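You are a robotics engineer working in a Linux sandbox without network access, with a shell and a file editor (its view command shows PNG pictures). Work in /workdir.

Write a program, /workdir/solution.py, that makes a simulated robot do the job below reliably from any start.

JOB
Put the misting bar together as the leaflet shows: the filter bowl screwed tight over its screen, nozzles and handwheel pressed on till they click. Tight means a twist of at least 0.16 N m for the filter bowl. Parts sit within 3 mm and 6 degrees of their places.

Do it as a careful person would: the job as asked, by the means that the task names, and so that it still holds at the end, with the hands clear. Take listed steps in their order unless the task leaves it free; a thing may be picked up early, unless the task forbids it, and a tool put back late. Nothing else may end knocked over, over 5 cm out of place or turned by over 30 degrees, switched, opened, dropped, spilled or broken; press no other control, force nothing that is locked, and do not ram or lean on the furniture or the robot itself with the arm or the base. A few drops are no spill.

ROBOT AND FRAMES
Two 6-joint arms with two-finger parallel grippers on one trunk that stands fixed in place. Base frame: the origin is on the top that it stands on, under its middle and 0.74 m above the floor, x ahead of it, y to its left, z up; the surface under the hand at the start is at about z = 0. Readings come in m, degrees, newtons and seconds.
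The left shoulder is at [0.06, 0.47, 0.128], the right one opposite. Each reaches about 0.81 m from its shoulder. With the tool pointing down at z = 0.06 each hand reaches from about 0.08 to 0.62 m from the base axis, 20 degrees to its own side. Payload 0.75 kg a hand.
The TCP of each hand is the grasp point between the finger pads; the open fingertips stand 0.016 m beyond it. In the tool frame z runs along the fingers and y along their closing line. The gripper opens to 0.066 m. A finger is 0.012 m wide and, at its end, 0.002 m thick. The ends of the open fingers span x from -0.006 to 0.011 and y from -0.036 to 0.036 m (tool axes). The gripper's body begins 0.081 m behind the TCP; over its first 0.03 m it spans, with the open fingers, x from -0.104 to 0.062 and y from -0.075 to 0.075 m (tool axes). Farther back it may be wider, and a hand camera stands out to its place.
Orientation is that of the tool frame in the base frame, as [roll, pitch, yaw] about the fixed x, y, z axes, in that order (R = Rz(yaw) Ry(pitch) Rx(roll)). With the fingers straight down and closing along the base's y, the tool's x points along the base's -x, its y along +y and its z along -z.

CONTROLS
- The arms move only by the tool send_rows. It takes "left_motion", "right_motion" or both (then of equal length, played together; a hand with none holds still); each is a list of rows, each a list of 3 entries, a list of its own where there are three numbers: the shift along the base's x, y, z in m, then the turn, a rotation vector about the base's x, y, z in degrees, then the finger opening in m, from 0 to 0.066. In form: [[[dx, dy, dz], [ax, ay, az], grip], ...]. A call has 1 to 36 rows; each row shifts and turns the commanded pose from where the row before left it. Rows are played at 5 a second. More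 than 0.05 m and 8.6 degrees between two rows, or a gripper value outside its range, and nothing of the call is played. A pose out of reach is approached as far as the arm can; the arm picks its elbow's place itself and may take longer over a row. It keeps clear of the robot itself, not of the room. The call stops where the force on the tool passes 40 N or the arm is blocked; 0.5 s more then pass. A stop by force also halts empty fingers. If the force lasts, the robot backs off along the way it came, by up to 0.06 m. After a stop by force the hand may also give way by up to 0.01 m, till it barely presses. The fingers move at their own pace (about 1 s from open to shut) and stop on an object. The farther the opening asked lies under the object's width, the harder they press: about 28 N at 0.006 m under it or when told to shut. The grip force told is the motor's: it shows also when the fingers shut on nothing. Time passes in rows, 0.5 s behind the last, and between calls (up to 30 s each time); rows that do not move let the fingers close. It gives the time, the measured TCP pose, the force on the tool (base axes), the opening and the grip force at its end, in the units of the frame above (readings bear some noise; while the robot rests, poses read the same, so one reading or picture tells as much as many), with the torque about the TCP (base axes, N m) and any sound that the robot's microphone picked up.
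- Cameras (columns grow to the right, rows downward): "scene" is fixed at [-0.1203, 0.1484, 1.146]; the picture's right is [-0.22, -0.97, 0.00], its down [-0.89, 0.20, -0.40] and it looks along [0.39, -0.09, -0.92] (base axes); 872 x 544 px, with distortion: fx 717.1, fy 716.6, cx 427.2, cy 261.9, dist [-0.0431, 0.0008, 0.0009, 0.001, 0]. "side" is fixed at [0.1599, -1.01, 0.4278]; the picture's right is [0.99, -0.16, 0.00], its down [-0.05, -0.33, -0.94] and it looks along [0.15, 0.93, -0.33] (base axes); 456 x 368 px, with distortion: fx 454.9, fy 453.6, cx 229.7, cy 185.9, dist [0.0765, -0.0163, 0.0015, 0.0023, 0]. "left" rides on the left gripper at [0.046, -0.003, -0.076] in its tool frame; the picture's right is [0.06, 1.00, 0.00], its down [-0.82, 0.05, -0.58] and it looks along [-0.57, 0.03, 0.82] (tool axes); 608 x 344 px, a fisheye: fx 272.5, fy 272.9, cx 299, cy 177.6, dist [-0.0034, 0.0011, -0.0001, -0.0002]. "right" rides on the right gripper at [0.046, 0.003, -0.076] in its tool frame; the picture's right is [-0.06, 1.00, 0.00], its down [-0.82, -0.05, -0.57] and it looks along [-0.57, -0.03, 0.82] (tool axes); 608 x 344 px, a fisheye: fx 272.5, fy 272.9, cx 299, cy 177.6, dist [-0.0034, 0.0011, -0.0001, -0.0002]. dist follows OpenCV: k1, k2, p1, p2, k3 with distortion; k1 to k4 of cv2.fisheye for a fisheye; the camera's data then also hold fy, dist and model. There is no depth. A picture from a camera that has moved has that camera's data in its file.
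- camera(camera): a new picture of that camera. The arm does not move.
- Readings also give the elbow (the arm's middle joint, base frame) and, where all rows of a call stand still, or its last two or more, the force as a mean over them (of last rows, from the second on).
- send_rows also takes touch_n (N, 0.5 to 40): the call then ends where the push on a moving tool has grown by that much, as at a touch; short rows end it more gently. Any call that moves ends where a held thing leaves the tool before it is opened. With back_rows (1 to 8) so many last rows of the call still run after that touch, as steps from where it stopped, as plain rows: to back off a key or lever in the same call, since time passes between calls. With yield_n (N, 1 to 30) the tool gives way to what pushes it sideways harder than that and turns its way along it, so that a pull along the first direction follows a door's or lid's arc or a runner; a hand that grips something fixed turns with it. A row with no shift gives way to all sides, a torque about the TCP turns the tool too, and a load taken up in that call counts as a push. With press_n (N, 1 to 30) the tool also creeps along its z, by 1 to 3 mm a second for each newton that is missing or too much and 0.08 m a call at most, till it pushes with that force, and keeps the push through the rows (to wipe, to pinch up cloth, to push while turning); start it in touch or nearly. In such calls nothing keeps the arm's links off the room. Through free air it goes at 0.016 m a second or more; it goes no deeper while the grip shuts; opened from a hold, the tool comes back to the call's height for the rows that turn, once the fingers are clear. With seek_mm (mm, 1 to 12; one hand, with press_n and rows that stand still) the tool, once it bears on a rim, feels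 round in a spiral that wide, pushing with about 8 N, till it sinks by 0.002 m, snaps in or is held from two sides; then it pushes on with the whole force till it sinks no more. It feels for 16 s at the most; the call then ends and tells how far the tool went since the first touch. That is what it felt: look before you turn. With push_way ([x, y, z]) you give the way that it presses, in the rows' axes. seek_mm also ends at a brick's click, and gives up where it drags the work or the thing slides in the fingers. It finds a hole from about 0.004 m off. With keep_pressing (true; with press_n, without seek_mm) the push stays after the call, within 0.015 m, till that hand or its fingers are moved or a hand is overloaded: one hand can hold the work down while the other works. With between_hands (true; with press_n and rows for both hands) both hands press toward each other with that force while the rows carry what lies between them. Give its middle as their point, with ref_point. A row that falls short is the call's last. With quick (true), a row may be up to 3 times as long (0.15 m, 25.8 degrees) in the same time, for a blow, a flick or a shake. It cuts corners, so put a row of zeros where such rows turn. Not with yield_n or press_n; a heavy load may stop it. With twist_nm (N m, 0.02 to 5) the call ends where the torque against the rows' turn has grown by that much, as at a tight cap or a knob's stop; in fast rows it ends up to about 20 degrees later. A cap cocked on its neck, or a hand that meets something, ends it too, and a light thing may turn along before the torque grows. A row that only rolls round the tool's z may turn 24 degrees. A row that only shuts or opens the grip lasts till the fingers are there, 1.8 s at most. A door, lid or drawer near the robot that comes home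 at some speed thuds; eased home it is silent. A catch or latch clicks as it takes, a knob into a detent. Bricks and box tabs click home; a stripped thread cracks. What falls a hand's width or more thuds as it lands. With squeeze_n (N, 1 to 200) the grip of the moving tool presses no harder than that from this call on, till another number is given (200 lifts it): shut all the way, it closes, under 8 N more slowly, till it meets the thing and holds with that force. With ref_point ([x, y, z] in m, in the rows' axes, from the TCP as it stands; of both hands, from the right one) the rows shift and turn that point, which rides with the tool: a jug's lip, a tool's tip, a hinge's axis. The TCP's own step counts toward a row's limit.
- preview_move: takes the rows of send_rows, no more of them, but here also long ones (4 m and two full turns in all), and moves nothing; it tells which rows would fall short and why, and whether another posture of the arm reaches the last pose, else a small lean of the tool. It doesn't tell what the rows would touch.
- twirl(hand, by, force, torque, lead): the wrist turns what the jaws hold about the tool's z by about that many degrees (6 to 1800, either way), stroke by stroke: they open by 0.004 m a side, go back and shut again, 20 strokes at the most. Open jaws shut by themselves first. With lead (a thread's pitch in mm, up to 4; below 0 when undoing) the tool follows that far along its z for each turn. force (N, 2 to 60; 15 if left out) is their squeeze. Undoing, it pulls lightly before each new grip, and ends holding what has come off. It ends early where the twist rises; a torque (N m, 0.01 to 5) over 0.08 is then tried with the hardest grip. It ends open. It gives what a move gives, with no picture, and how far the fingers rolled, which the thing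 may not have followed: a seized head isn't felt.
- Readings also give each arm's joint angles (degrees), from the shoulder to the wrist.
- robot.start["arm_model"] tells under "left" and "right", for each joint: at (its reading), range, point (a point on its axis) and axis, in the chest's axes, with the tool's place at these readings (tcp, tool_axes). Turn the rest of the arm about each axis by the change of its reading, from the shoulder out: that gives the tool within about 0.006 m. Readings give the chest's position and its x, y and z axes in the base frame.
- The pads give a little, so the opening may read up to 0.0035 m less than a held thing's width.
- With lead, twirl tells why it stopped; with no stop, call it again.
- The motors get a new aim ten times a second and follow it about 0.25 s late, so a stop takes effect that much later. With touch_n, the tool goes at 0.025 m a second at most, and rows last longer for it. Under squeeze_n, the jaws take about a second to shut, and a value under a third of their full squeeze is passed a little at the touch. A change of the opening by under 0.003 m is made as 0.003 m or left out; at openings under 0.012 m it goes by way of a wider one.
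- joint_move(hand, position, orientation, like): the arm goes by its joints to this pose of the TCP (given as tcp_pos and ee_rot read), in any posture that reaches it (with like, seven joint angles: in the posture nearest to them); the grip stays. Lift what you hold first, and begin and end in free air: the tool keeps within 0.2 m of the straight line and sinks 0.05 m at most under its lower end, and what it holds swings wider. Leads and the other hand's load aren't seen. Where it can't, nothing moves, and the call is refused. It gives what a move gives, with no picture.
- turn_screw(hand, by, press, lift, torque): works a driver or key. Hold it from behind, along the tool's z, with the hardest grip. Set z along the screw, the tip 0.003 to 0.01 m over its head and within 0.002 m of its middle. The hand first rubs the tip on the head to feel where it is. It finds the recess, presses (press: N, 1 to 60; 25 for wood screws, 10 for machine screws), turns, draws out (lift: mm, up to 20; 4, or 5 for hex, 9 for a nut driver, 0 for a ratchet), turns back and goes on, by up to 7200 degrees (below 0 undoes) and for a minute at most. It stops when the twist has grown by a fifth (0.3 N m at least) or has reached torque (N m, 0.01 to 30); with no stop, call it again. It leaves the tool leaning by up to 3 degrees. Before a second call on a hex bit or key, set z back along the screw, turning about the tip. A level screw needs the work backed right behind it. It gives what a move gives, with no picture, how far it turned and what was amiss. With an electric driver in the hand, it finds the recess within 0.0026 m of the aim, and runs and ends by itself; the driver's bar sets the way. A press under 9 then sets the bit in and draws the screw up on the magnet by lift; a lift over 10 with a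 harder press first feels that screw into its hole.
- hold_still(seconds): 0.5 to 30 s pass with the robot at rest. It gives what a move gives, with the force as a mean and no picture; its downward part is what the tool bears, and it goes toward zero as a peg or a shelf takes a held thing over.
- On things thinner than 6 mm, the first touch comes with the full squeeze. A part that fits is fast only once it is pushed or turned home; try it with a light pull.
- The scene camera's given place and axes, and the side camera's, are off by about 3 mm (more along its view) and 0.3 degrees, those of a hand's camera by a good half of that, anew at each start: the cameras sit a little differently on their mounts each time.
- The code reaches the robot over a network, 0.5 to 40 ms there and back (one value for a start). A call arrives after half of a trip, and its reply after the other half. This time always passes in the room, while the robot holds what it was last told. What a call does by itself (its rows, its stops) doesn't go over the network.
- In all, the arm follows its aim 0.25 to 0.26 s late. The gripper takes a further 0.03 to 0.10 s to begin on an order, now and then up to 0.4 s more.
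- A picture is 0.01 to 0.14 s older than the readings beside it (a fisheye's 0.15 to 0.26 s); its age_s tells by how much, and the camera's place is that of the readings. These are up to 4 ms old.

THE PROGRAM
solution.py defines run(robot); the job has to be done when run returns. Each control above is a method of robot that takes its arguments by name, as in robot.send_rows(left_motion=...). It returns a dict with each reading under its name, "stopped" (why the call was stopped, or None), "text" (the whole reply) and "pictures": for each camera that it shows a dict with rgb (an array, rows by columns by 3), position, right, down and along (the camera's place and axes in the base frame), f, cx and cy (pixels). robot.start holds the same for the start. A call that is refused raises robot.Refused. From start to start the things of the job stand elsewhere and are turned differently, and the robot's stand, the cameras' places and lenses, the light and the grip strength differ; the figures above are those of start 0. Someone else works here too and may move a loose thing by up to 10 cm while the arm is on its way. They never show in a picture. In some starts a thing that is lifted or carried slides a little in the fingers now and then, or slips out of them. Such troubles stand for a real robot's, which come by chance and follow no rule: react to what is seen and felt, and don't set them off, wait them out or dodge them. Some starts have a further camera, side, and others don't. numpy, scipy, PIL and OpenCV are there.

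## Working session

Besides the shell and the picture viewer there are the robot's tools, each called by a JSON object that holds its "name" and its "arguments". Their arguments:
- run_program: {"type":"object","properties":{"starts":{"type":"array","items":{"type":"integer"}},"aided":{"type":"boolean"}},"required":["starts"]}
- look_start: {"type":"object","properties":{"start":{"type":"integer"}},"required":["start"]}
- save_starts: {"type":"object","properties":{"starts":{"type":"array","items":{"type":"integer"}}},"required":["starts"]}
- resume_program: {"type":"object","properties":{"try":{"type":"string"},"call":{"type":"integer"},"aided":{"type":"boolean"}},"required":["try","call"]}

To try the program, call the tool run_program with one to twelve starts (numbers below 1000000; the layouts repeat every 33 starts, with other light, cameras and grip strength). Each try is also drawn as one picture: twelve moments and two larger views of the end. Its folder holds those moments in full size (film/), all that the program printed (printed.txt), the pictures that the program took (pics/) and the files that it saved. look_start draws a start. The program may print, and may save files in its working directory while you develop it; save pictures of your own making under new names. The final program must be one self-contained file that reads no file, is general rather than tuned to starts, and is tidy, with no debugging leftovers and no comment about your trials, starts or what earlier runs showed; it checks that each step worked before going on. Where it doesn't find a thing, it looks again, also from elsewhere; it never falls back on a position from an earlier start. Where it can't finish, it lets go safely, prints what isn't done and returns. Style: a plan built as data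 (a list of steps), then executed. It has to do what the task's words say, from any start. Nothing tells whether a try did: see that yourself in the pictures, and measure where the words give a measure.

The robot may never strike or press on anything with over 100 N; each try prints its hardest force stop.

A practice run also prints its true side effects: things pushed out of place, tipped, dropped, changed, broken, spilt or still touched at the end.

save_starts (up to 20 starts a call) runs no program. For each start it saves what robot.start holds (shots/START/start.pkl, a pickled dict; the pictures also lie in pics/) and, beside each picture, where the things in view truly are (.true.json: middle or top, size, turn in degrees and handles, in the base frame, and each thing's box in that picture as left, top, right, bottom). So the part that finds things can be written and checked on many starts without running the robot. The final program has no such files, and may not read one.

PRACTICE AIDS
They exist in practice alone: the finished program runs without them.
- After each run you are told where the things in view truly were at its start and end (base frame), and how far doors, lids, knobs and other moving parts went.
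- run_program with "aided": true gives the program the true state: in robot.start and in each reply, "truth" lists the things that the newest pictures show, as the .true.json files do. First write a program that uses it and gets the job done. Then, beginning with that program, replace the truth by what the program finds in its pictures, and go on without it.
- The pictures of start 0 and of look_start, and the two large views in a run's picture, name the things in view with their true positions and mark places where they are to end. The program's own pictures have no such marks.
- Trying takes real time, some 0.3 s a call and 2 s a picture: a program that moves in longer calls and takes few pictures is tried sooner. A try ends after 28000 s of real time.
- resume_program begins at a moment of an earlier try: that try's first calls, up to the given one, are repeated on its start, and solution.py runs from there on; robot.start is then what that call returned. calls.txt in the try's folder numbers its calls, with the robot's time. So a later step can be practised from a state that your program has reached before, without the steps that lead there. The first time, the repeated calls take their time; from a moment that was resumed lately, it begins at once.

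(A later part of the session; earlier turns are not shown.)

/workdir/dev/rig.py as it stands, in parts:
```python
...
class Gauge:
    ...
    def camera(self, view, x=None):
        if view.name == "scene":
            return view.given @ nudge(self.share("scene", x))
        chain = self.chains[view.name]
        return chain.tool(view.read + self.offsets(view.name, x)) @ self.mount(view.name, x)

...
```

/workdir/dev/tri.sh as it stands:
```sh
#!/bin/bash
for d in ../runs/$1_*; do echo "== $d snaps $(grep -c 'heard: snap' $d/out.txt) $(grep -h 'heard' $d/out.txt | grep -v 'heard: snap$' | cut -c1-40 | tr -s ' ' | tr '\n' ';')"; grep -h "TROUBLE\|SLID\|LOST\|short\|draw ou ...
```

{"name": "run_program", "arguments": {"starts": [195,232,235,239,246,249,250,253,256,261,262,263]}}

```text
start 195: the program ran to its end; ended at 961 s after 468 calls; force stops 0; side effects: none; picture: runs/044_start195/film.png
truly, at the start (base frame, m): misting pipe middle [0.298, -0.046, 0.04], turned -94.0 degrees; black riser middle [0.435, -0.287, 0.053], turned -90.0 degrees; black riser middle [0.435, -0.339, 0.053], turned -90.0 degrees; black riser middle [0.435, -0.391, 0.053], turned -90.0 degrees; black riser middle [0.435, -0.443, 0.053], turned -90.0 degrees; filter screen middle [0.411, 0.224, 0.037], turned -83.0 degrees; orange mist nozzle middle [0.148, -0.27, 0.01], turned 175.0 degrees; orange mist nozzle middle [0.623, -0.471, 0.01], turned -53.0 degrees; orange mist nozzle middle [0.402, -0.05, 0.01], turned -116.0 degrees; orange mist nozzle middle [0.479, -0.293, 0.018], turned -77.0 degrees; filter bowl middle [0.399, 0.319, 0.04], turned -173.0 degrees; red handwheel middle [0.366, 0.183, 0.022], turned -171.0 degrees; parts board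 middle [0.363, 0.284, 0.004], turned -83.0 degrees; seed cloth middle [0.326, -0.551, 0.024], its own corners [[0.227, -0.531, 0.014], [0.301, -0.559, 0.001], [0.419, -0.568, 0.001], [0.319, -0.51, 0.038]], 14% lying open; parts board middle [0.39, -0.365, 0.012], turned -90.0 degrees
truly, at the end (base frame, m): misting pipe middle [0.298, -0.046, 0.04], turned -94.0 degrees; black riser middle [0.298, -0.045, 0.092], turned -96.0 degrees; black riser middle [0.291, -0.141, 0.092], turned -93.0 degrees; black riser middle [0.287, -0.189, 0.092], turned -13.0 degrees; black riser middle [0.295, -0.093, 0.092], turned 78.0 degrees; filter screen middle [0.303, 0.017, 0.085], turned -108.0 degrees; orange mist nozzle middle [0.287, -0.189, 0.142], turned -25.0 degrees; orange mist nozzle middle [0.295, -0.093, 0.143], turned -167.0 degrees; orange mist nozzle middle [0.292, -0.141, 0.142], turned 180.0 degrees; orange mist nozzle middle [0.298, -0.044, 0.142], turned -59.0 degrees; filter bowl middle [0.303, 0.017, 0.088], turned 132.0 degrees; red handwheel middle [0.308, 0.078, 0.08], turned -105.0 degrees; seed cloth middle [0.326, -0.551, 0.024], its own corners [[0.227, -0.531, 0.014], [0.301, -0.559, 0.001], [0.419, -0.568, 0.001], [0.319, -0.51, 0.038]], 14% lying open; parts board middle [0.384, -0.369, 0.012], turned -89.0 degrees; parts board middle [0.363, 0.284, 0.004], turned -83.0 degrees
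The filter bowl bears a twist of 0.31 N m.
The misting bar is put together. Heard: snap, snap, snap, snap, snap.

start 232: the program ran to its end; ended at 1217 s after 546 calls; force stops 0; side effects: none; picture: runs/044_start232/film.png
truly, at the start (base frame, m): misting pipe middle [0.279, -0.005, 0.04], turned -92.0 degrees; black riser middle [0.385, -0.237, 0.053], turned -90.0 degrees; black riser middle [0.385, -0.289, 0.053], turned -90.0 degrees; black riser middle [0.385, -0.341, 0.053], turned -90.0 degrees; black riser middle [0.385, -0.393, 0.053], turned -90.0 degrees; filter screen middle [0.36, 0.265, 0.037], turned -84.0 degrees; orange mist nozzle middle [0.452, -0.25, 0.013], turned -18.0 degrees; orange mist nozzle middle [0.243, -0.268, 0.018], turned -122.0 degrees; orange mist nozzle middle [0.404, -0.146, 0.01], turned 111.0 degrees; orange mist nozzle middle [0.212, -0.417, 0.01], turned -156.0 degrees; filter bowl middle [0.35, 0.359, 0.04], turned -174.0 degrees; red handwheel middle [0.238, 0.279, 0.022], turned -161.0 degrees; seed cloth middle [0.276, -0.501, 0.024], its own corners [[0.177, -0.481, 0.014], [0.251, -0.509, 0.001], [0.369, -0.518, 0.001], [0.269, -0.46, 0.038]], 14% lying open; parts board middle [0.34, -0.315, 0.012], turned -90.0 degrees; parts board middle [0.314, 0.325, 0.004], turned -84.0 degrees
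truly, at the end (base frame, m): misting pipe middle [0.279, -0.005, 0.04], turned -92.0 degrees; black riser middle [0.275, -0.149, 0.092], turned -41.0 degrees; black riser middle [0.276, -0.101, 0.092], turned -116.0 degrees; black riser middle [0.278, -0.053, 0.092], turned -73.0 degrees; black riser middle [0.279, -0.005, 0.092], turned -111.0 degrees; filter screen middle [0.281, 0.057, 0.087], turned -117.0 degrees; orange mist nozzle middle [0.275, -0.149, 0.142], turned 125.0 degrees; orange mist nozzle middle [0.279, -0.005, 0.142], turned -17.0 degrees; orange mist nozzle middle [0.276, -0.101, 0.142], turned -22.0 degrees; orange mist nozzle middle [0.277, -0.053, 0.142], turned -18.0 degrees; filter bowl middle [0.281, 0.057, 0.088], turned 12.0 degrees; red handwheel middle [0.283, 0.119, 0.08], turned 167.0 degrees; seed cloth middle [0.276, -0.501, 0.024], its own corners [[0.177, -0.481, 0.014], [0.251, -0.509, 0.001], [0.369, -0.518, 0.001], [0.269, -0.46, 0.038]], 14% lying open; parts board middle [0.314, 0.325, 0.004], turned -84.0 degrees; parts board middle [0.337, -0.316, 0.012], turned -90.0 degrees
An attempt to put the bowl over the screen failed: the filter bowl does not go onto its seat.
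The filter bowl bears a twist of 0.30 N m.
The misting bar is put together. Heard: snap, snap, snap, snap, snap.

start 235: the program ran to its end; ended at 909 s after 458 calls; force stops 0; side effects: none; picture: runs/044_start235/film.png
truly, at the start (base frame, m): misting pipe middle [0.24, 0.009, 0.04], turned -82.0 degrees; black riser middle [0.41, -0.242, 0.053], turned -91.0 degrees; black riser middle [0.408, -0.294, 0.053], turned -91.0 degrees; black riser middle [0.407, -0.346, 0.053], turned -91.0 degrees; black riser middle [0.406, -0.398, 0.053], turned -91.0 degrees; filter screen middle [0.343, 0.266, 0.037], turned -97.0 degrees; orange mist nozzle middle [0.13, -0.345, 0.01], turned -112.0 degrees; orange mist nozzle middle [0.462, -0.318, 0.018], turned -1.0 degrees; orange mist nozzle middle [0.342, -0.075, 0.01], turned 131.0 degrees; orange mist nozzle middle [0.37, -0.174, 0.01], turned 34.0 degrees; filter bowl middle [0.354, 0.361, 0.04], turned 173.0 degrees; red handwheel middle [0.389, 0.43, 0.022], turned 159.0 degrees; parts board middle [0.311, 0.336, 0.004], turned -97.0 degrees; seed cloth middle [0.276, -0.501, 0.024], its own corners [[0.177, -0.481, 0.014], [0.251, -0.509, 0.001], [0.369, -0.518, 0.001], [0.269, -0.46, 0.038]], 14% lying open; parts board middle [0.363, -0.319, 0.012], turned -91.0 degrees
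truly, at the end (base frame, m): misting pipe middle [0.24, 0.009, 0.04], turned -82.0 degrees; black riser middle [0.254, -0.085, 0.092], turned -52.0 degrees; black riser middle [0.246, -0.037, 0.092], turned -84.0 degrees; black riser middle [0.26, -0.132, 0.092], turned -32.0 degrees; black riser middle [0.24, 0.01, 0.092], turned -105.0 degrees; filter screen middle [0.231, 0.071, 0.086], turned -119.0 degrees; orange mist nozzle middle [0.254, -0.085, 0.142], turned 177.0 degrees; orange mist nozzle middle [0.26, -0.133, 0.142], turned -16.0 degrees; orange mist nozzle middle [0.245, -0.037, 0.142], turned -175.0 degrees; orange mist nozzle middle [0.24, 0.01, 0.142], turned -145.0 degrees; filter bowl middle [0.231, 0.071, 0.088], turned 122.0 degrees; red handwheel middle [0.222, 0.133, 0.08], turned 57.0 degrees; seed cloth middle [0.276, -0.501, 0.024], its own corners [[0.177, -0.481, 0.014], [0.251, -0.509, 0.001], [0.369, -0.518, 0.001], [0.269, -0.46, 0.038]], 14% lying open; parts board middle [0.362, -0.319, 0.012], turned -92.0 degrees; parts board middle [0.311, 0.336, 0.004], turned -97.0 degrees
The filter bowl bears a twist of 0.30 N m.
The misting bar is put together. Heard: snap, snap, snap, snap, snap.

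start 239: the program ran to its end; ended at 893 s after 459 calls; force stops 1, the hardest at 42 N; side effects: none; picture: runs/044_start239/film.png
truly, at the start (base frame, m): misting pipe middle [0.311, 0.014, 0.04], turned -89.0 degrees; black riser middle [0.435, -0.237, 0.053], turned -90.0 degrees; black riser middle [0.435, -0.289, 0.053], turned -90.0 degrees; black riser middle [0.435, -0.341, 0.053], turned -90.0 degrees; black riser middle [0.435, -0.393, 0.053], turned -90.0 degrees; filter screen middle [0.43, 0.265, 0.037], turned -90.0 degrees; orange mist nozzle middle [0.531, -0.258, 0.01], turned -170.0 degrees; orange mist nozzle middle [0.297, -0.275, 0.018], turned 85.0 degrees; orange mist nozzle middle [0.334, -0.213, 0.018], turned 126.0 degrees; orange mist nozzle middle [0.583, -0.277, 0.01], turned -115.0 degrees; filter bowl middle [0.43, 0.36, 0.04], turned 180.0 degrees; red handwheel middle [0.418, 0.044, 0.014], turned 159.0 degrees; leaflet middle [0.58, 0.005, 0.133], turned -90.0 degrees; parts board middle [0.39, -0.315, 0.012], turned -90.0 degrees; parts board middle [0.39, 0.33, 0.004], turned -90.0 degrees; seed cloth middle [0.326, -0.501, 0.024], its own corners [[0.227, -0.481, 0.014], [0.301, -0.509, 0.001], [0.419, -0.518, 0.001], [0.319, -0.46, 0.038]], 14% lying open
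truly, at the end (base frame, m): misting pipe middle [0.311, 0.014, 0.04], turned -89.0 degrees; black riser middle [0.313, -0.129, 0.092], turned -38.0 degrees; black riser middle [0.312, -0.033, 0.092], turned -90.0 degrees; black riser middle [0.312, -0.081, 0.092], turned -19.0 degrees; black riser middle [0.311, 0.015, 0.092], turned -109.0 degrees; filter screen middle [0.31, 0.077, 0.085], turned -119.0 degrees; orange mist nozzle middle [0.312, -0.033, 0.142], turned -158.0 degrees; orange mist nozzle middle [0.312, 0.015, 0.142], turned -100.0 degrees; orange mist nozzle middle [0.313, -0.129, 0.143], turned 160.0 degrees; orange mist nozzle middle [0.312, -0.081, 0.142], turned 171.0 degrees; filter bowl middle [0.31, 0.077, 0.088], turned 129.0 degrees; red handwheel middle [0.309, 0.139, 0.08], turned 160.0 degrees; seed cloth middle [0.326, -0.501, 0.024], its own corners [[0.227, -0.481, 0.014], [0.301, -0.509, 0.001], [0.419, -0.518, 0.001], [0.319, -0.46, 0.038]], 14% lying open; parts board middle [0.39, 0.33, 0.004], turned -90.0 degrees; parts board middle [0.386, -0.316, 0.012], turned -90.0 degrees
The filter bowl bears a twist of 0.31 N m.
The misting bar is put together. Heard: snap, snap, snap, snap, snap.

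start 246: the program ran to its end; ended at 850 s after 431 calls; force stops 0; side effects: none; picture: runs/044_start246/film.png
truly, at the start (base frame, m): misting pipe middle [0.24, -0.004, 0.04], turned -88.0 degrees; black riser middle [0.385, -0.237, 0.053], turned -90.0 degrees; black riser middle [0.385, -0.289, 0.053], turned -90.0 degrees; black riser middle [0.385, -0.341, 0.053], turned -90.0 degrees; black riser middle [0.385, -0.393, 0.053], turned -90.0 degrees; filter screen middle [0.377, 0.268, 0.037], turned -89.0 degrees; orange mist nozzle middle [0.195, -0.281, 0.01], turned -160.0 degrees; orange mist nozzle middle [0.371, -0.146, 0.01], turned 94.0 degrees; orange mist nozzle middle [0.451, -0.346, 0.012], turned -46.0 degrees; orange mist nozzle middle [0.261, -0.318, 0.018], turned -55.0 degrees; filter bowl middle [0.375, 0.363, 0.04], turned -179.0 degrees; red handwheel middle [0.163, 0.312, 0.014], turned 71.0 degrees; parts board middle [0.34, -0.315, 0.012], turned -90.0 degrees; seed cloth middle [0.276, -0.501, 0.024], its own corners [[0.177, -0.481, 0.014], [0.251, -0.509, 0.001], [0.369, -0.518, 0.001], [0.269, -0.46, 0.038]], 14% lying open; parts board middle [0.336, 0.333, 0.004], turned -89.0 degrees
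truly, at the end (base frame, m): misting pipe middle [0.24, -0.004, 0.04], turned -88.0 degrees; black riser middle [0.244, -0.148, 0.092], turned -32.0 degrees; black riser middle [0.243, -0.099, 0.092], turned -88.0 degrees; black riser middle [0.242, -0.051, 0.092], turned -74.0 degrees; black riser middle [0.24, -0.003, 0.092], turned -108.0 degrees; filter screen middle [0.239, 0.058, 0.086], turned -127.0 degrees; orange mist nozzle middle [0.243, -0.1, 0.142], turned -29.0 degrees; orange mist nozzle middle [0.242, -0.052, 0.142], turned -22.0 degrees; orange mist nozzle middle [0.239, -0.002, 0.142], turned -95.0 degrees; orange mist nozzle middle [0.244, -0.148, 0.142], turned -27.0 degrees; filter bowl middle [0.239, 0.059, 0.088], turned 137.0 degrees; red handwheel middle [0.237, 0.121, 0.08], turned 103.0 degrees; seed cloth middle [0.276, -0.501, 0.024], its own corners [[0.177, -0.481, 0.014], [0.251, -0.509, 0.001], [0.369, -0.518, 0.001], [0.269, -0.46, 0.038]], 14% lying open; parts board middle [0.336, 0.333, 0.004], turned -89.0 degrees; parts board middle [0.338, -0.316, 0.012], turned -90.0 degrees
The filter bowl bears a twist of 0.29 N m.
The misting bar is put together. Heard: snap, snap, snap, snap, snap.

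start 249: the program ran to its end; ended at 867 s after 441 calls; force stops 0; side effects: none; picture: runs/044_start249/film.png
truly, at the start (base frame, m): misting pipe middle [0.302, -0.032, 0.04], turned -88.0 degrees; black riser middle [0.435, -0.287, 0.053], turned -90.0 degrees; black riser middle [0.435, -0.339, 0.053], turned -90.0 degrees; black riser middle [0.435, -0.391, 0.053], turned -90.0 degrees; black riser middle [0.435, -0.443, 0.053], turned -90.0 degrees; filter screen middle [0.43, 0.215, 0.037], turned -90.0 degrees; orange mist nozzle middle [0.4, -0.077, 0.01], turned -105.0 degrees; orange mist nozzle middle [0.425, -0.217, 0.01], turned 92.0 degrees; orange mist nozzle middle [0.39, -0.285, 0.018], turned 12.0 degrees; orange mist nozzle middle [0.284, -0.275, 0.012], turned 124.0 degrees; filter bowl middle [0.43, 0.31, 0.04], turned -180.0 degrees; red handwheel middle [0.206, 0.217, 0.014], turned -156.0 degrees; parts board middle [0.39, 0.28, 0.004], turned -90.0 degrees; parts board middle [0.39, -0.365, 0.012], turned -90.0 degrees; seed cloth middle [0.327, -0.55, 0.024], its own corners [[0.228, -0.531, 0.014], [0.302, -0.559, 0.001], [0.419, -0.568, 0.001], [0.319, -0.51, 0.038]], 14% lying open; leaflet middle [0.58, -0.045, 0.133], turned -90.0 degrees
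truly, at the end (base frame, m): misting pipe middle [0.302, -0.032, 0.04], turned -88.0 degrees; black riser middle [0.306, -0.176, 0.092], turned -34.0 degrees; black riser middle [0.305, -0.128, 0.092], turned -89.0 degrees; black riser middle [0.304, -0.08, 0.092], turned -89.0 degrees; black riser middle [0.302, -0.032, 0.092], turned 61.0 degrees; filter screen middle [0.3, 0.03, 0.085], turned -125.0 degrees; orange mist nozzle middle [0.304, -0.08, 0.142], turned -178.0 degrees; orange mist nozzle middle [0.302, -0.032, 0.142], turned 161.0 degrees; orange mist nozzle middle [0.305, -0.128, 0.142], turned 159.0 degrees; orange mist nozzle middle [0.306, -0.175, 0.142], turned -114.0 degrees; filter bowl middle [0.3, 0.03, 0.088], turned 151.0 degrees; red handwheel middle [0.299, 0.092, 0.08], turned -155.0 degrees; seed cloth middle [0.327, -0.55, 0.024], its own corners [[0.228, -0.531, 0.014], [0.302, -0.559, 0.001], [0.419, -0.568, 0.001], [0.319, -0.51, 0.038]], 14% lying open; parts board middle [0.387, -0.364, 0.012], turned -91.0 degrees; parts board middle [0.39, 0.28, 0.004], turned -90.0 degrees
The filter bowl bears a twist of 0.29 N m.
The misting bar is put together. Heard: snap, snap, snap, snap, snap.

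start 250: the program ran to its end; ended at 992 s after 490 calls; force stops 0; side effects: none; picture: runs/044_start250/film.png
truly, at the start (base frame, m): misting pipe middle [0.291, 0.016, 0.04], turned -101.0 degrees; black riser middle [0.435, -0.237, 0.053], turned -90.0 degrees; black riser middle [0.435, -0.289, 0.053], turned -90.0 degrees; black riser middle [0.435, -0.341, 0.053], turned -90.0 degrees; black riser middle [0.435, -0.393, 0.053], turned -90.0 degrees; filter screen middle [0.418, 0.27, 0.037], turned -90.0 degrees; orange mist nozzle middle [0.555, -0.353, 0.01], turned -78.0 degrees; orange mist nozzle middle [0.495, -0.235, 0.012], turned 43.0 degrees; orange mist nozzle middle [0.433, -0.075, 0.01], turned 89.0 degrees; orange mist nozzle middle [0.519, -0.344, 0.01], turned -131.0 degrees; filter bowl middle [0.418, 0.365, 0.04], turned -180.0 degrees; red handwheel middle [0.371, 0.495, 0.014], turned -102.0 degrees; seed cloth middle [0.326, -0.501, 0.024], its own corners [[0.227, -0.481, 0.014], [0.301, -0.509, 0.001], [0.419, -0.518, 0.001], [0.319, -0.46, 0.038]], 14% lying open; parts board middle [0.378, 0.335, 0.004], turned -90.0 degrees; parts board middle [0.39, -0.315, 0.012], turned -90.0 degrees
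truly, at the end (base frame, m): misting pipe middle [0.291, 0.016, 0.04], turned -101.0 degrees; black riser middle [0.272, -0.078, 0.092], turned -101.0 degrees; black riser middle [0.263, -0.125, 0.092], turned -41.0 degrees; black riser middle [0.282, -0.03, 0.092], turned -102.0 degrees; black riser middle [0.291, 0.017, 0.092], turned -111.0 degrees; filter screen middle [0.303, 0.077, 0.085], turned -130.0 degrees; orange mist nozzle middle [0.282, -0.031, 0.142], turned 162.0 degrees; orange mist nozzle middle [0.263, -0.125, 0.142], turned 7.0 degrees; orange mist nozzle middle [0.291, 0.017, 0.142], turned 39.0 degrees; orange mist nozzle middle [0.272, -0.078, 0.142], turned 131.0 degrees; filter bowl middle [0.303, 0.077, 0.088], turned 83.0 degrees; red handwheel middle [0.315, 0.138, 0.08], turned -10.0 degrees; seed cloth middle [0.326, -0.501, 0.024], its own corners [[0.227, -0.481, 0.014], [0.301, -0.509, 0.001], [0.419, -0.518, 0.001], [0.319, -0.46, 0.038]], 14% lying open; parts board middle [0.378, 0.335, 0.004], turned -90.0 degrees; parts board middle [0.387, -0.316, 0.012], turned -90.0 degrees
An attempt to put the bowl over the screen failed: the fingers did not get round the filter bowl as they should.
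The filter bowl bears a twist of 0.32 N m.
The misting bar is put together. Heard: snap, snap, snap, snap, snap.

start 253: the program ran to its end; ended at 996 s after 512 calls; force stops 0; side effects: none; picture: runs/044_start253/film.png
truly, at the start (base frame, m): misting pipe middle [0.252, -0.004, 0.04], turned -86.0 degrees; black riser middle [0.385, -0.237, 0.053], turned -90.0 degrees; black riser middle [0.385, -0.289, 0.053], turned -90.0 degrees; black riser middle [0.385, -0.341, 0.053], turned -90.0 degrees; black riser middle [0.385, -0.393, 0.053], turned -90.0 degrees; filter screen middle [0.363, 0.267, 0.037], turned -86.0 degrees; orange mist nozzle middle [0.25, -0.324, 0.018], turned 86.0 degrees; orange mist nozzle middle [0.378, -0.069, 0.01], turned -120.0 degrees; orange mist nozzle middle [0.354, -0.015, 0.01], turned -40.0 degrees; orange mist nozzle middle [0.389, -0.128, 0.01], turned -78.0 degrees; filter bowl middle [0.357, 0.362, 0.04], turned -176.0 degrees; red handwheel middle [0.551, 0.369, 0.014], turned -36.0 degrees; seed cloth middle [0.276, -0.501, 0.024], its own corners [[0.177, -0.481, 0.014], [0.251, -0.509, 0.001], [0.369, -0.518, 0.001], [0.269, -0.46, 0.038]], 14% lying open; parts board middle [0.319, 0.329, 0.004], turned -86.0 degrees; parts board middle [0.34, -0.315, 0.012], turned -90.0 degrees
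truly, at the end (base frame, m): misting pipe middle [0.252, -0.004, 0.04], turned -86.0 degrees; black riser middle [0.262, -0.147, 0.092], turned -36.0 degrees; black riser middle [0.252, -0.003, 0.092], turned -118.0 degrees; black riser middle [0.259, -0.098, 0.092], turned -16.0 degrees; black riser middle [0.256, -0.051, 0.092], turned -87.0 degrees; filter screen middle [0.248, 0.059, 0.085], turned -123.0 degrees; orange mist nozzle middle [0.253, -0.003, 0.142], turned -6.0 degrees; orange mist nozzle middle [0.258, -0.098, 0.142], turned -165.0 degrees; orange mist nozzle middle [0.262, -0.147, 0.142], turned -6.0 degrees; orange mist nozzle middle [0.256, -0.051, 0.142], turned -161.0 degrees; filter bowl middle [0.248, 0.059, 0.088], turned 124.0 degrees; red handwheel middle [0.244, 0.121, 0.08], turned -93.0 degrees; seed cloth middle [0.276, -0.501, 0.024], its own corners [[0.177, -0.481, 0.014], [0.251, -0.509, 0.001], [0.369, -0.518, 0.001], [0.269, -0.46, 0.038]], 14% lying open; parts board middle [0.34, -0.314, 0.012], turned -90.0 degrees; parts board middle [0.319, 0.329, 0.004], turned -86.0 degrees
The filter bowl bears a twist of 0.30 N m.
The misting bar is put together. Heard: snap, snap, snap, snap, snap.

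start 256: the program ran to its end; ended at 911 s after 455 calls; force stops 0; side effects: none; picture: runs/044_start256/film.png
truly, at the start (base frame, m): misting pipe middle [0.255, -0.001, 0.04], turned -89.0 degrees; black riser middle [0.407, -0.246, 0.053], turned -90.0 degrees; black riser middle [0.406, -0.298, 0.053], turned -90.0 degrees; black riser middle [0.406, -0.35, 0.053], turned -90.0 degrees; black riser middle [0.405, -0.402, 0.053], turned -90.0 degrees; filter screen middle [0.356, 0.274, 0.037], turned -81.0 degrees; orange mist nozzle middle [0.487, -0.397, 0.01], turned 47.0 degrees; orange mist nozzle middle [0.176, -0.286, 0.01], turned -105.0 degrees; orange mist nozzle middle [0.263, -0.414, 0.018], turned 158.0 degrees; orange mist nozzle middle [0.379, -0.092, 0.01], turned 124.0 degrees; filter bowl middle [0.341, 0.368, 0.04], turned -171.0 degrees; red handwheel middle [0.159, 0.341, 0.014], turned 2.0 degrees; leaflet middle [0.53, 0.005, 0.133], turned -90.0 degrees; parts board middle [0.361, -0.323, 0.012], turned -90.0 degrees; seed cloth middle [0.276, -0.501, 0.024], its own corners [[0.177, -0.481, 0.014], [0.251, -0.509, 0.001], [0.369, -0.518, 0.001], [0.269, -0.46, 0.038]], 14% lying open; parts board middle [0.307, 0.332, 0.004], turned -81.0 degrees
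truly, at the end (base frame, m): misting pipe middle [0.255, -0.001, 0.04], turned -89.0 degrees; black riser middle [0.257, -0.145, 0.092], turned -58.0 degrees; black riser middle [0.256, -0.049, 0.092], turned -92.0 degrees; black riser middle [0.256, -0.097, 0.092], turned -19.0 degrees; black riser middle [0.255, 0.0, 0.092], turned -112.0 degrees; filter screen middle [0.254, 0.061, 0.085], turned -121.0 degrees; orange mist nozzle middle [0.255, 0.0, 0.142], turned -72.0 degrees; orange mist nozzle middle [0.256, -0.049, 0.142], turned 79.0 degrees; orange mist nozzle middle [0.257, -0.145, 0.142], turned -33.0 degrees; orange mist nozzle middle [0.256, -0.096, 0.142], turned 165.0 degrees; filter bowl middle [0.254, 0.061, 0.088], turned 146.0 degrees; red handwheel middle [0.253, 0.123, 0.08], turned 33.0 degrees; seed cloth middle [0.276, -0.501, 0.024], its own corners [[0.177, -0.481, 0.014], [0.251, -0.509, 0.001], [0.369, -0.518, 0.001], [0.269, -0.46, 0.038]], 14% lying open; parts board middle [0.359, -0.325, 0.012], turned -91.0 degrees; parts board middle [0.307, 0.332, 0.004], turned -81.0 degrees
The filter bowl bears a twist of 0.29 N m.
An attempt to press nozzle 2 on failed: the nozzle is not where it was.
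The misting bar is put together. Heard: snap, snap, snap, snap, snap.

start 261: the program ran to its end; ended at 945 s after 481 calls; force stops 0; side effects: none; picture: runs/044_start261/film.png
truly, at the start (base frame, m): misting pipe middle [0.298, -0.046, 0.04], turned -94.0 degrees; black riser middle [0.435, -0.287, 0.053], turned -90.0 degrees; black riser middle [0.435, -0.339, 0.053], turned -90.0 degrees; black riser middle [0.435, -0.391, 0.053], turned -90.0 degrees; black riser middle [0.435, -0.443, 0.053], turned -90.0 degrees; filter screen middle [0.411, 0.225, 0.037], turned -83.0 degrees; orange mist nozzle middle [0.149, -0.27, 0.01], turned 175.0 degrees; orange mist nozzle middle [0.623, -0.471, 0.01], turned -53.0 degrees; orange mist nozzle middle [0.402, -0.05, 0.01], turned -116.0 degrees; orange mist nozzle middle [0.479, -0.292, 0.018], turned -77.0 degrees; filter bowl middle [0.399, 0.319, 0.04], turned -173.0 degrees; red handwheel middle [0.366, 0.183, 0.022], turned -171.0 degrees; parts board middle [0.363, 0.284, 0.004], turned -83.0 degrees; seed cloth middle [0.327, -0.55, 0.024], its own corners [[0.228, -0.531, 0.014], [0.302, -0.559, 0.001], [0.419, -0.568, 0.001], [0.319, -0.51, 0.038]], 14% lying open; parts board middle [0.39, -0.365, 0.012], turned -90.0 degrees
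truly, at the end (base frame, m): misting pipe middle [0.298, -0.046, 0.04], turned -94.0 degrees; black riser middle [0.288, -0.189, 0.092], turned -43.0 degrees; black riser middle [0.295, -0.093, 0.092], turned -93.0 degrees; black riser middle [0.292, -0.141, 0.092], turned -14.0 degrees; black riser middle [0.298, -0.045, 0.092], turned 56.0 degrees; filter screen middle [0.303, 0.016, 0.086], turned -109.0 degrees; orange mist nozzle middle [0.292, -0.141, 0.142], turned -24.0 degrees; orange mist nozzle middle [0.296, -0.093, 0.142], turned -162.0 degrees; orange mist nozzle middle [0.288, -0.189, 0.142], turned 165.0 degrees; orange mist nozzle middle [0.298, -0.045, 0.142], turned -38.0 degrees; filter bowl middle [0.303, 0.017, 0.088], turned 130.0 degrees; red handwheel middle [0.308, 0.079, 0.08], turned -105.0 degrees; seed cloth middle [0.327, -0.55, 0.024], its own corners [[0.228, -0.531, 0.014], [0.302, -0.559, 0.001], [0.419, -0.568, 0.001], [0.319, -0.51, 0.038]], 14% lying open; parts board middle [0.386, -0.367, 0.012], turned -89.0 degrees; parts board middle [0.363, 0.284, 0.004], turned -83.0 degrees
The filter bowl bears a twist of 0.28 N m.
The misting bar is put together. Heard: snap, snap, snap, snap, snap.

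start 262: the program ran to its end; ended at 979 s after 486 calls; force stops 0; side effects: none; picture: runs/044_start262/film.png
truly, at the start (base frame, m): misting pipe middle [0.241, 0.014, 0.04], turned -87.0 degrees; black riser middle [0.385, -0.237, 0.053], turned -90.0 degrees; black riser middle [0.385, -0.289, 0.053], turned -90.0 degrees; black riser middle [0.385, -0.341, 0.053], turned -90.0 degrees; black riser middle [0.385, -0.393, 0.053], turned -90.0 degrees; filter screen middle [0.38, 0.265, 0.037], turned -90.0 degrees; orange mist nozzle middle [0.373, -0.089, 0.01], turned 142.0 degrees; orange mist nozzle middle [0.397, -0.514, 0.01], turned -80.0 degrees; orange mist nozzle middle [0.256, -0.21, 0.018], turned -1.0 degrees; orange mist nozzle middle [0.498, -0.337, 0.01], turned 88.0 degrees; filter bowl middle [0.38, 0.36, 0.04], turned 180.0 degrees; red handwheel middle [0.379, 0.141, 0.014], turned 67.0 degrees; leaflet middle [0.548, -0.001, 0.133], turned -88.0 degrees; seed cloth middle [0.276, -0.501, 0.024], its own corners [[0.177, -0.481, 0.014], [0.251, -0.509, 0.001], [0.369, -0.518, 0.001], [0.269, -0.46, 0.038]], 14% lying open; parts board middle [0.34, -0.315, 0.012], turned -90.0 degrees; parts board middle [0.34, 0.33, 0.004], turned -90.0 degrees
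truly, at the end (base frame, m): misting pipe middle [0.241, 0.014, 0.04], turned -87.0 degrees; black riser middle [0.249, -0.129, 0.092], turned -37.0 degrees; black riser middle [0.243, -0.033, 0.092], turned -88.0 degrees; black riser middle [0.241, 0.015, 0.092], turned -108.0 degrees; black riser middle [0.246, -0.08, 0.092], turned -7.0 degrees; filter screen middle [0.238, 0.077, 0.087], turned -129.0 degrees; orange mist nozzle middle [0.246, -0.08, 0.142], turned -170.0 degrees; orange mist nozzle middle [0.243, -0.033, 0.142], turned -20.0 degrees; orange mist nozzle middle [0.241, 0.014, 0.142], turned -6.0 degrees; orange mist nozzle middle [0.249, -0.13, 0.142], turned 173.0 degrees; filter bowl middle [0.238, 0.077, 0.088], turned 134.0 degrees; red handwheel middle [0.235, 0.139, 0.08], turned 100.0 degrees; seed cloth middle [0.276, -0.501, 0.024], its own corners [[0.177, -0.481, 0.014], [0.251, -0.509, 0.001], [0.369, -0.518, 0.001], [0.269, -0.46, 0.038]], 14% lying open; parts board middle [0.34, 0.33, 0.004], turned -90.0 degrees; parts board middle [0.339, -0.317, 0.012], turned -91.0 degrees
The filter bowl bears a twist of 0.31 N m.
An attempt to press nozzle 2 on failed: the nozzle is not where it was.
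The misting bar is put together. Heard: snap, snap, snap, snap, snap.

start 263: the program ran to its end; ended at 2620 s after 1084 calls; force stops 0; side effects: mist nozzle on the floor; picture: runs/044_start263/film.png
truly, at the start (base frame, m): misting pipe middle [0.253, -0.007, 0.04], turned -90.0 degrees; black riser middle [0.385, -0.237, 0.053], turned -90.0 degrees; black riser middle [0.385, -0.289, 0.053], turned -90.0 degrees; black riser middle [0.385, -0.341, 0.053], turned -90.0 degrees; black riser middle [0.385, -0.393, 0.053], turned -90.0 degrees; filter screen middle [0.365, 0.273, 0.037], turned -88.0 degrees; orange mist nozzle middle [0.285, -0.298, 0.018], turned 19.0 degrees; orange mist nozzle middle [0.247, -0.443, 0.015], turned -120.0 degrees; orange mist nozzle middle [0.525, -0.258, 0.01], turned -31.0 degrees; orange mist nozzle middle [0.134, -0.337, 0.01], turned -109.0 degrees; filter bowl middle [0.362, 0.368, 0.04], turned -178.0 degrees; red handwheel middle [0.344, 0.175, 0.014], turned -114.0 degrees; parts board middle [0.34, -0.315, 0.012], turned -90.0 degrees; seed cloth middle [0.276, -0.501, 0.024], its own corners [[0.177, -0.481, 0.014], [0.251, -0.509, 0.001], [0.369, -0.518, 0.001], [0.269, -0.46, 0.038]], 14% lying open; parts board middle [0.323, 0.336, 0.004], turned -88.0 degrees
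truly, at the end (base frame, m): misting pipe middle [0.253, -0.007, 0.04], turned -90.0 degrees; black riser middle [0.253, -0.151, 0.093], turned -38.0 degrees; black riser middle [0.253, -0.054, 0.092], turned -91.0 degrees; black riser middle [0.253, -0.102, 0.092], turned -19.0 degrees; black riser middle [0.253, -0.007, 0.092], turned -110.0 degrees; filter screen middle [0.252, 0.055, 0.085], turned -128.0 degrees; orange mist nozzle middle [0.253, -0.102, 0.142], turned -32.0 degrees; orange mist nozzle middle [0.253, -0.054, 0.142], turned 111.0 degrees; orange mist nozzle middle [1.727, -0.18, -0.73], turned 119.0 degrees; orange mist nozzle middle [0.253, -0.007, 0.142], turned 9.0 degrees; filter bowl middle [0.252, 0.055, 0.088], turned 132.0 degrees; red handwheel middle [0.252, 0.117, 0.08], turned -136.0 degrees; seed cloth middle [0.276, -0.501, 0.024], its own corners [[0.177, -0.481, 0.014], [0.251, -0.509, 0.001], [0.369, -0.518, 0.001], [0.269, -0.46, 0.038]], 14% lying open; parts board middle [0.323, 0.336, 0.004], turned -88.0 degrees; parts board middle [0.337, -0.316, 0.012], turned -90.0 degrees
The filter bowl bears a twist of 0.31 N m.
An attempt to press nozzle 2 on failed: stopped in row 12 (right hand): the held thing left the tool; the commanded pose is now the measured one.
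An attempt to press nozzle 4 on failed: no loose nozzle is to be seen.
An attempt to press nozzle 4 on failed: no loose nozzle is to be seen.
An attempt to press nozzle 4 on failed: no loose nozzle is to be seen.
An attempt to press nozzle 4 on failed: no loose nozzle is to be seen.
An attempt to press nozzle 4 on failed: no loose nozzle is to be seen.
An attempt to press nozzle 4 on failed: no loose nozzle is to be seen.
An attempt to press nozzle 4 on failed: no loose nozzle is to be seen.
An attempt to press nozzle 4 on failed: no loose nozzle is to be seen.
An attempt to press nozzle 4 on failed: no loose nozzle is to be seen.
An attempt to press nozzle 4 on failed: no loose nozzle is to be seen.
Stopped: no loose nozzle is to be seen. Not done: press nozzle 4 on; check the finished bar; draw the hands back.
```

```bash
cd /workdir/dev && ./tri.sh 044; grep -c "true up" ../runs/044_*/out.txt
```

```text
== ../runs/044_start195 snaps 5 
== ../runs/044_start232 snaps 5 
 442     held 654 0.18 0.56 [-10.86   3.79   6.7 ] SLID  0.57 #51
 493 TROUBLE the filter bowl does not go onto its seat 
== ../runs/044_start235 snaps 5 
 727     held 337 0.1 0.65 [-1.97 -3.82  1.09] SLID  0.5 #85
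== ../runs/044_start239 snaps 5 
== ../runs/044_start246 snaps 5 
== ../runs/044_start249 snaps 5 
 187     lift 3 miss [-0.04 -0.   -1.73] F [ 0.42 -0.36 -1.  ] open 24.8 13.5
== ../runs/044_start250 snaps 5 
 159     held 410 0.59 0.79 [-17.42   0.9    0.1 ] SLID  0.54 #20
 281     lift 3 miss [0.77 0.37 0.44] F [-0.24 -0.18 -1.19] open 24.6 14.4
 323 TROUBLE the fingers did not get round the filter bowl as they should 
== ../runs/044_start253 snaps 5 
== ../runs/044_start256 snaps 5 
 719 TROUBLE the nozzle is not where it was 
== ../runs/044_start261 snaps 5 
== ../runs/044_start262 snaps 5 
 768 TROUBLE the nozzle is not where it was 
== ../runs/044_start263 snaps 4  754 heard: thud, thud, thud, thud; 756 heard: thud, thud, thud, thud;
 754 TROUBLE stopped in row 12 (right hand): the held thing left the tool; the commanded pose is now the measured one 
1049 TROUBLE no loose nozzle is to be seen 
1221 TROUBLE no loose nozzle is to be seen 
1394 TROUBLE no loose nozzle is to be seen 
1567 TROUBLE no loose nozzle is to be seen 
1743 TROUBLE no loose nozzle is to be seen 
1920 TROUBLE no loose nozzle is to be seen 
2097 TROUBLE no loose nozzle is to be seen 
2273 TROUBLE no loose nozzle is to be seen 
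2445 TROUBLE no loose nozzle is to be seen 
2614 TROUBLE no loose nozzle is to be seen 
../runs/044_start195/out.txt:0
../runs/044_start232/out.txt:0
../runs/044_start235/out.txt:0
../runs/044_start239/out.txt:0
../runs/044_start246/out.txt:0
../runs/044_start249/out.txt:0
../runs/044_start250/out.txt:0
../runs/044_start253/out.txt:0
../runs/044_start256/out.txt:0
../runs/044_start261/out.txt:0
../runs/044_start262/out.txt:0
../runs/044_start263/out.txt:0
```

```bash
cd /workdir/dev; awk '$1>=700 && $1<=775' ../runs/044_start263/out.txt | cut -c1-150; awk '$2>735 && $2<760' ../runs/044_start263/calls.txt | tr '\n' ';'; ls ../runs/044_start263 ../runs/044_start263/film; grep -l "left the tool" ../runs/*/out.txt | wc -l; grep -h -B1 "left the tool" ../runs/0[234]*/out.txt | grep -v "^--" | cut -c1-90
```

```text
 700     lined up miss [ 0.23 -0.03  0.19] F [0.47 0.55 0.95] open 19.0 29.8
 701       push 0 h 7.68 side [-0.12 -0.35] [0.2 0.3 2.7] open 19.0
 702       push 0 h 6.88 side [-0.31 -0.09] [1.2 0.8 3.9] open 19.0
 704       push 7.0 h 6.26 side [-0.19  0.04] [-1.4 -0.3  8. ] open 19.0
 705       push 14.0 h 5.01 side [0.55 0.  ] [-1.1  0.7 11. ] open 19.0
 706     heard: snap
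 706       push 21.0 h -0.11 side [1.34 0.96] [-1.  -0.8 15.4] open 19.0
 716     pipe right 0.71 459 [ 0.04  0.18  0.04  1.29  0.11 -0.42] #81
 716     seat nozzle 1 0.72 [-0.4   1.93  0.    0.69  0.65  0.85] #82
 716 STEP press nozzle 2 on 0 (real 1108 s)
 727     standing 0.92 -0.0
 727   stock right #83
 727       nozzle [ 525.9 -253.2   10. ] tilt 90 head -31 sc 0.92
 727   grasp nozzle [ 525.9 -253.2   10. ] tilt 90 head -31 sc 0.92 right 3.08 slant 60 34.0
 735     pre nozzle [ 525.3 -253.6   10. ] tilt 90 head -31 sc 0.92 0.89 [-0.53 -0.36 -0.05] #84
 740     at grasp miss [ 1.26 -1.27  1.26] F [ 4.4   0.98 -0.75] open 34.1 0.1
 741     shut miss [ 1.25 -1.09  1.35] F [ 3.27  0.97 -0.19] open 19.0 29.8
 741     ref True 0.91 [-0.06 -0.09  0.23 -0.41  0.12 -0.39] #85
 743   seating right 1.68
 754     heard: thud, thud, thud, thud
 754 TROUBLE stopped in row 12 (right hand): the held thing left the tool; the commanded pose is now the measured one 
 754 STEP press nozzle 2 on 1 (real 1158 s)
 756     heard: thud, thud, thud, thud
 762     pipe scene 0.81 462 [ 0.05  0.11 -0.1  -0.6  -0.02 -0.37] #86
 762   stock scene #87
 762       nozzle [ 247.4 -439.3   14.6] tilt 0 head 108 sc 0.85
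 762       nozzle [ 282.3 -292.7   17.9] tilt 90 head -33 sc 0.78
 769     standing 0.83 1.0
 769   stock right #88
 769       nozzle [ 249.5 -440.1   18.7] tilt 1 head 175 sc 0.91
 769   grasp nozzle [ 249.5 -440.1   18.7] tilt 1 head 175 sc 0.91 right 1.5 slant -30 38.0
373 735.9 s send_rows;374 735.9 s camera;375 737.3 s send_rows;376 739.2 s send_rows;377 740.7 s send_rows;378 741.8 s send_rows;379 741.8 s camera;380 743.8 s send_rows;381 747.1 s send_rows;382 751.8 s send_rows;383 754.6 s send_rows;384 756.3 s send_rows;385 757.0 s joint_move;../runs/044_start263:
calls.txt
film
film.png
log.pkl
out.txt
pics
printed.txt
solution.py

../runs/044_start263/film:
00_0s.png
01_1845s.png
02_2009s.png
03_2172s.png
04_2263s.png
05_2358s.png
06_2407s.png
07_2455s.png
08_2493s.png
09_2564s.png
10_2594s.png
11_2620s.png
14
 600   seating right 1.22
 602 TROUBLE stopped in row 4 (right hand): the held thing left the tool; the commanded po
 638   seating right 1.46
 640 TROUBLE stopped in row 5 (right hand): the held thing left the tool; the commanded po
 114     heard: thud
 114 TROUBLE stopped in row 8 (left hand): the held thing left the tool; the commanded pos
 215   seating left 0.34
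 217 TROUBLE stopped in row 8 (left hand): the held thing left the tool; the commanded pos
 836     heard: thud, thud
 836 TROUBLE stopped in row 10 (right hand): the held thing left the tool; the commanded p
 925   seating right 1.43
 927 TROUBLE stopped in row 8 (right hand): the held thing left the tool; the commanded po
 496   seating left 1.24
 498 TROUBLE stopped in row 6 (left hand): the held thing left the tool; the commanded pos
 258     heard: thud
 258 TROUBLE stopped in row 8 (left hand): the held thing left the tool; the commanded pos
1108     heard: thud
1108 TROUBLE stopped in row 15 (right hand): the held thing left the tool; the commanded p
1204     heard: thud
1204 TROUBLE stopped in row 9 (right hand): the held thing left the tool; the commanded po
1253     heard: thud
1253 TROUBLE stopped in row 8 (right hand): the held thing left the tool; the commanded po
 111   seating left 0.21
 114 TROUBLE stopped in row 4 (left hand): the held thing left the tool; the commanded pos
1245   seating right 1.77
1246 TROUBLE stopped in row 5 (right hand): the held thing left the tool; the commanded po
 296     heard: thud
 296 TROUBLE stopped in row 7 (left hand): the held thing left the tool; the commanded pos
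 877   seating right 1.22
 879 TROUBLE stopped in row 7 (right hand): the held thing left the tool; the commanded po
 468   set down nozzle [ 100.  -140.     9.9] tilt 90 head -80 sc 1.00
 478 TROUBLE stopped in row 7 (right hand): the held thing left the tool; the commanded po
 915   seating right 1.56
 921 TROUBLE stopped in row 11 (right hand): the held thing left the tool; the commanded p
1070     heard: thud
1070 TROUBLE stopped in row 7 (right hand): the held thing left the tool; the commanded po
1465     heard: thud
1465 TROUBLE stopped in row 17 (right hand): the held thing left the tool; the commanded p
 657   seating right 1.65
 658 TROUBLE stopped in row 5 (right hand): the held thing left the tool; the commanded po
 916     heard: thud
 916 TROUBLE stopped in row 15 (right hand): the held thing left the tool; the commanded p
 754     heard: thud, thud, thud, thud
 754 TROUBLE stopped in row 12 (right hand): the held thing left the tool; the commanded p
```

```bash
cd /workdir/dev && cat grasp.py
```

```text
from look import *

SPINS = np.array([about_z(a) for a in np.radians(np.arange(0, 360, 10))])
SLANTS = [0, -15, 15, -30, 30, -45, 45, -60, 60, -75, 75, -90, 90, -110, 110, -130, 130, -150, 150, 180]
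DETOUR = 3.0  # the cost of setting a part down and taking it anew
Grasp = namedtuple("Grasp", "cost arm grip G opening")


def hold(grip, slant, aside=3):
    """The tool's pose in a part's frame; slant is the angle (degrees) of the fingers from the part's axis."""
    a = np.radians(slant)
    R = np.array([[-np.cos(a), 0, np.sin(a)], [0, 1, 0], [-np.sin(a), 0, -np.cos(a)]])
    if grip.by_ends:
        R = R @ turn(UP * np.pi / 2)
    return pose(R, (UP * grip.height - R @ [aside, 0, grip.depth]) * MM)


def backed(T, distance):
    return T @ pose(p=[0, 0, -distance])


def stand_off(kind, G):
    """How far the tool has to draw back from the pose G on a part to be clear of it and see it."""
    return 0.045 + max((np.array([0, kind.length]) - G[2, 3]) * -G[2, 2]) + 0.5 * kind.radius * abs(G[2, 0])


def let_go_width(grip):
    return min(Arm.WIDEST, (grip.width + 10) * MM)


def rate_poses(bench, arm, ways, balls, obstacles):
    """A cost for each tool pose, given the poses on its way in (ways[0] are the poses themselves); infinite where the
    arm cannot go. Room, level jaws and easy joints count for a pose."""
    ways = np.array(ways)
    Q, slack = arm.chain.inverse(ways)
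    Q, slack = Q.reshape(len(ways), -1, 6), slack.reshape(len(ways), -1).min(0)
    cost = np.full(len(slack), np.inf)
    k = np.flatnonzero((slack > 0.04) & (np.abs(Q[..., 3]).max(0) < 2.75) & (np.ptp(Q, axis=0).max(1) < 0.7))
    if len(k):
        graze = 0.5 - clearance(carried(ways[0, k], balls), bench.floors, 0.5 * MM) / MM
        k = k[graze < 3]
        cost[k] = graze[graze < 3]
    if len(k):
        room = bench.room(arm, Q[:, k].reshape(-1, 6), balls, obstacles).reshape(len(ways), -1).min(0)
        soft = np.maximum(clearance(carried(ways[0, k], balls), bench.cloth), -0.01)
        cramped = 0.05 - clearance(carried(ways[0, k], balls), stand(arm.chain)[1:], 0.05)
        strain = 0.15 * Q[0, k, 3] ** 2 + 0.04 * Q[0, k, 5] ** 2 + 0.4 * np.exp(-slack[k] / 0.15) + 100 * cramped
        risk = 2.5 * np.exp(-np.maximum(room, 0) / 0.005) + np.exp(-soft / 0.01) + 8 * ways[0, k, 2, 1] ** 2
        cost[k] += np.where(room > 0, risk + strain, np.inf)
    return cost


def rate_seating(bench, arm, seat, grip, G):
    """The cost of bringing a part, held at G, to its seat for each of the spins."""
    T = bench.gauge.pipe() @ seat.T @ SPINS @ G
    ways = [T, shifted(T, UP * seat.entry), shifted(T, UP * seat.hover), backed(T, 0.025), backed(T, 0.05)]
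    cost = rate_poses(bench, arm, ways, hand_balls(let_go_width(grip)), bench.obstacles(arm, seat, parked=True))
    return cost + 0.8 * (1 + G[2, 2]) + 0.3 * (G[2, 0] < -0.1)


def best_grasp(bench, part, seat):
    """The grasp of a loose part that is best for taking it and then seating it, if need be after a regrasp; or None.
    With no seat, it is only to be set down again."""
    best, kind = Grasp(np.inf, None, None, None, None), part.kind
    for arm in bench.nearest_arms(part.middle):
        obstacles = bench.obstacles(arm, part, parked=True)
        for grip, slant in [(g, s) for g in kind.grips for s in SLANTS if g.slants[0] <= abs(s) <= g.slants[1]]:
            G = hold(grip, slant)
            seating = rate_seating(bench, arm, seat, grip, G).min() if seat else np.inf
            onward = min(seating, DETOUR + 0.2 * abs(G[2, 2])) + 1.5 * grip.by_ends
            for play, short, penalty in ((18, 0, 0), (9, 0, 0.5), (14, 2.5, 0.8), (7, 2.5, 1.4)):
                if onward + penalty < best.cost:
                    T, opening = part.T @ SPINS @ backed(G, short * MM), min((grip.width + play) * MM, Arm.WIDEST)
                    ways = [T, shifted(T, UP * 0.03)] + [backed(T, k * stand_off(kind, G)) for k in (0.3, 0.6, 1)]
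                    cost = rate_poses(bench, arm, ways, hand_balls(opening), obstacles) + onward + penalty
                    for failed in bench.mishaps_near(part.middle):
                        cost += 2.5 * np.exp(3 * ((T[:, :3, :3] * failed[:3, :3]).sum((1, 2)) - 3))
                    if cost.min() < best.cost:
                        best = Grasp(cost.min(), arm, grip, inv(part.T) @ T[cost.argmin()], opening)
    return best if best.arm else None


def open_spots(bench, spots, but=None):
    """How much room there is round each of some points of the table."""
    stands = [thing for arm in bench.arms for thing in stand(arm.chain)]
    things = bench.things(but) + bench.floors[1:] + bench.cloth + stands
    return clearance(np.c_[spots + UP * 0.02, np.zeros(len(spots))][:, None], things, 0.1)


def best_pinch(bench, part):
    """An arm, its pose and its opening to pinch a part from any side, and the way to an opener place."""
    foot, opening = part.middle * [1, 1, 0], min(2 * part.kind.reach + 6 * MM, Arm.WIDEST)
    ways = np.vstack([SPINS[::3, :3, 0] * length for length in (0.04, 0.07)])
    worth = open_spots(bench, foot + ways, part) - 0.2 * np.linalg.norm(foot + ways - [0.3, 0, 0], axis=1)
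    ways[:, 2] = bench.floor(foot + ways) - bench.floor(foot[None])
    grips = np.vstack([SPINS[::2] @ hold(Grip(0, 0, ()), slant) for slant in SLANTS if abs(slant) <= 45])
    shifts = np.array([part.T[:3, 2] * along + UP * up for along in (0, -8, 8) for up in (-3, 0, 4)]) * MM
    T, options = np.vstack([shifted(grips, part.middle + shift) for shift in shifts]), []
    unsure = np.repeat(150 * np.linalg.norm(shifts + UP * 3 * MM, axis=1), len(grips))
    for arm in bench.arms:
        obstacles = bench.obstacles(arm, part, parked=True)
        for i in np.argsort(-worth)[:4]:
            poses = [T, backed(T, 0.025), backed(T, 0.05), shifted(T, UP * 0.012 + ways[i] / 2), shifted(T, ways[i])]
            cost = rate_poses(bench, arm, poses, hand_balls(opening), obstacles) + unsure - 30 * worth[i]
            options.append((cost.min(), arm, T[cost.argmin()], ways[i], opening))
    cost, *pinch = min(options, key=lambda option: option[0])
    if not np.isfinite(cost):
        raise Trouble("the %s cannot be reached" % part.kind.name)
    return pinch


def best_rest(bench, arm, owner):
    """The pose in which to set the held part down so that the owner can easily take it: in the open, standing or
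    lying with its top toward the owner; failing that, leaning low."""
    part = arm.held
    spots = np.array([(x, y, 0.0) for x in np.arange(0.02, 0.56, 0.02) for y in np.arange(-0.4, 0.41, 0.02)])
    room = open_spots(bench, spots)
    far = [np.linalg.norm(spots - a.chain.shoulder * [1, 1, 0], axis=1) for a in (owner, arm)]
    worth = room - 0.3 * np.abs(far[0] - 0.42) - 0.6 * np.maximum(far[1] - 0.48, 0)
    worth += 0.01 * bench.rng.random(len(spots))
    poses, extra = [], []
    for i in np.argsort(-worth)[:24:2]:
        toward = unit((owner.chain.shoulder - spots[i]) * [1, 1, 0])
        for T in part.kind.rests + part.kind.resting(60) + part.kind.resting(45):
            stands, lies = T[2, 2] > 0.9 and part.kind is not RISER, abs(T[2, 2]) < 0.1
            if stands or -0.1 < T[2, 2] < 0.9 and T[:3, 2] @ toward > 0.3:
                spins = SPINS if stands else SPINS[::3]
                unrest = -1 if stands else 1.5 * (1 - T[:3, 2] @ toward) + (0 if lies else 6 + 4 * T[2, 2])
                poses += list(shifted(T, spots[i]) @ spins)
                extra += [unrest - 30 * worth[i]] * len(spins)
    T = np.array(poses) @ inv(part.T)
    ways = [T, shifted(T, UP * 0.04), backed(T, 0.05)]
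    cost = rate_poses(bench, arm, ways, hand_balls(let_go_width(part.grip)), bench.obstacles(arm, parked=True)) + extra
    if not np.isfinite(cost.min()):
        raise Trouble("there is no place to set the %s down" % part.kind.name)
    return poses[cost.argmin()]


def best_meeting(bench, giver):
    """Where the giver best holds out its part, top first, and the other arm's grasp of it there."""
    part, taker, options = giver.held, giver.other, []
    grip, toward = part.kind.grips[0], np.sign(taker.chain.shoulder[1])
    for x, z, rise in [(x, z, rise) for x in (0.24, 0.32) for z in (0.26, 0.32) for rise in (0, 20)]:
        P = pose(turn([-toward * np.radians(90 - rise), 0, 0]), [x, 0, z])
        costs = []
        for arm, G in ((giver, inv(part.T)), (taker, hold(grip, 0))):
            T = P @ SPINS @ G
            costs.append(rate_poses(bench, arm, [T, backed(T, 0.06)], hand_balls(Arm.WIDEST), bench.things()))
        spins = [SPINS[cost.argmin()] for cost in costs]
        options.append((P @ spins[0], Grasp(sum(cost.min() for cost in costs), taker, grip,
                                            inv(spins[0]) @ spins[1] @ hold(grip, 0), Arm.WIDEST)))
    P, grasp = min(options, key=lambda option: option[1].cost)
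    if not np.isfinite(grasp.cost):
        raise Trouble("the hands cannot meet")
    return P, grasp
```

```bash
cd /workdir && cat > solution.py <<'E'
def run(robot):
    print(robot.start["text"][:900])
    robot.camera(camera="scene")
E
```

```text
(no output)
```

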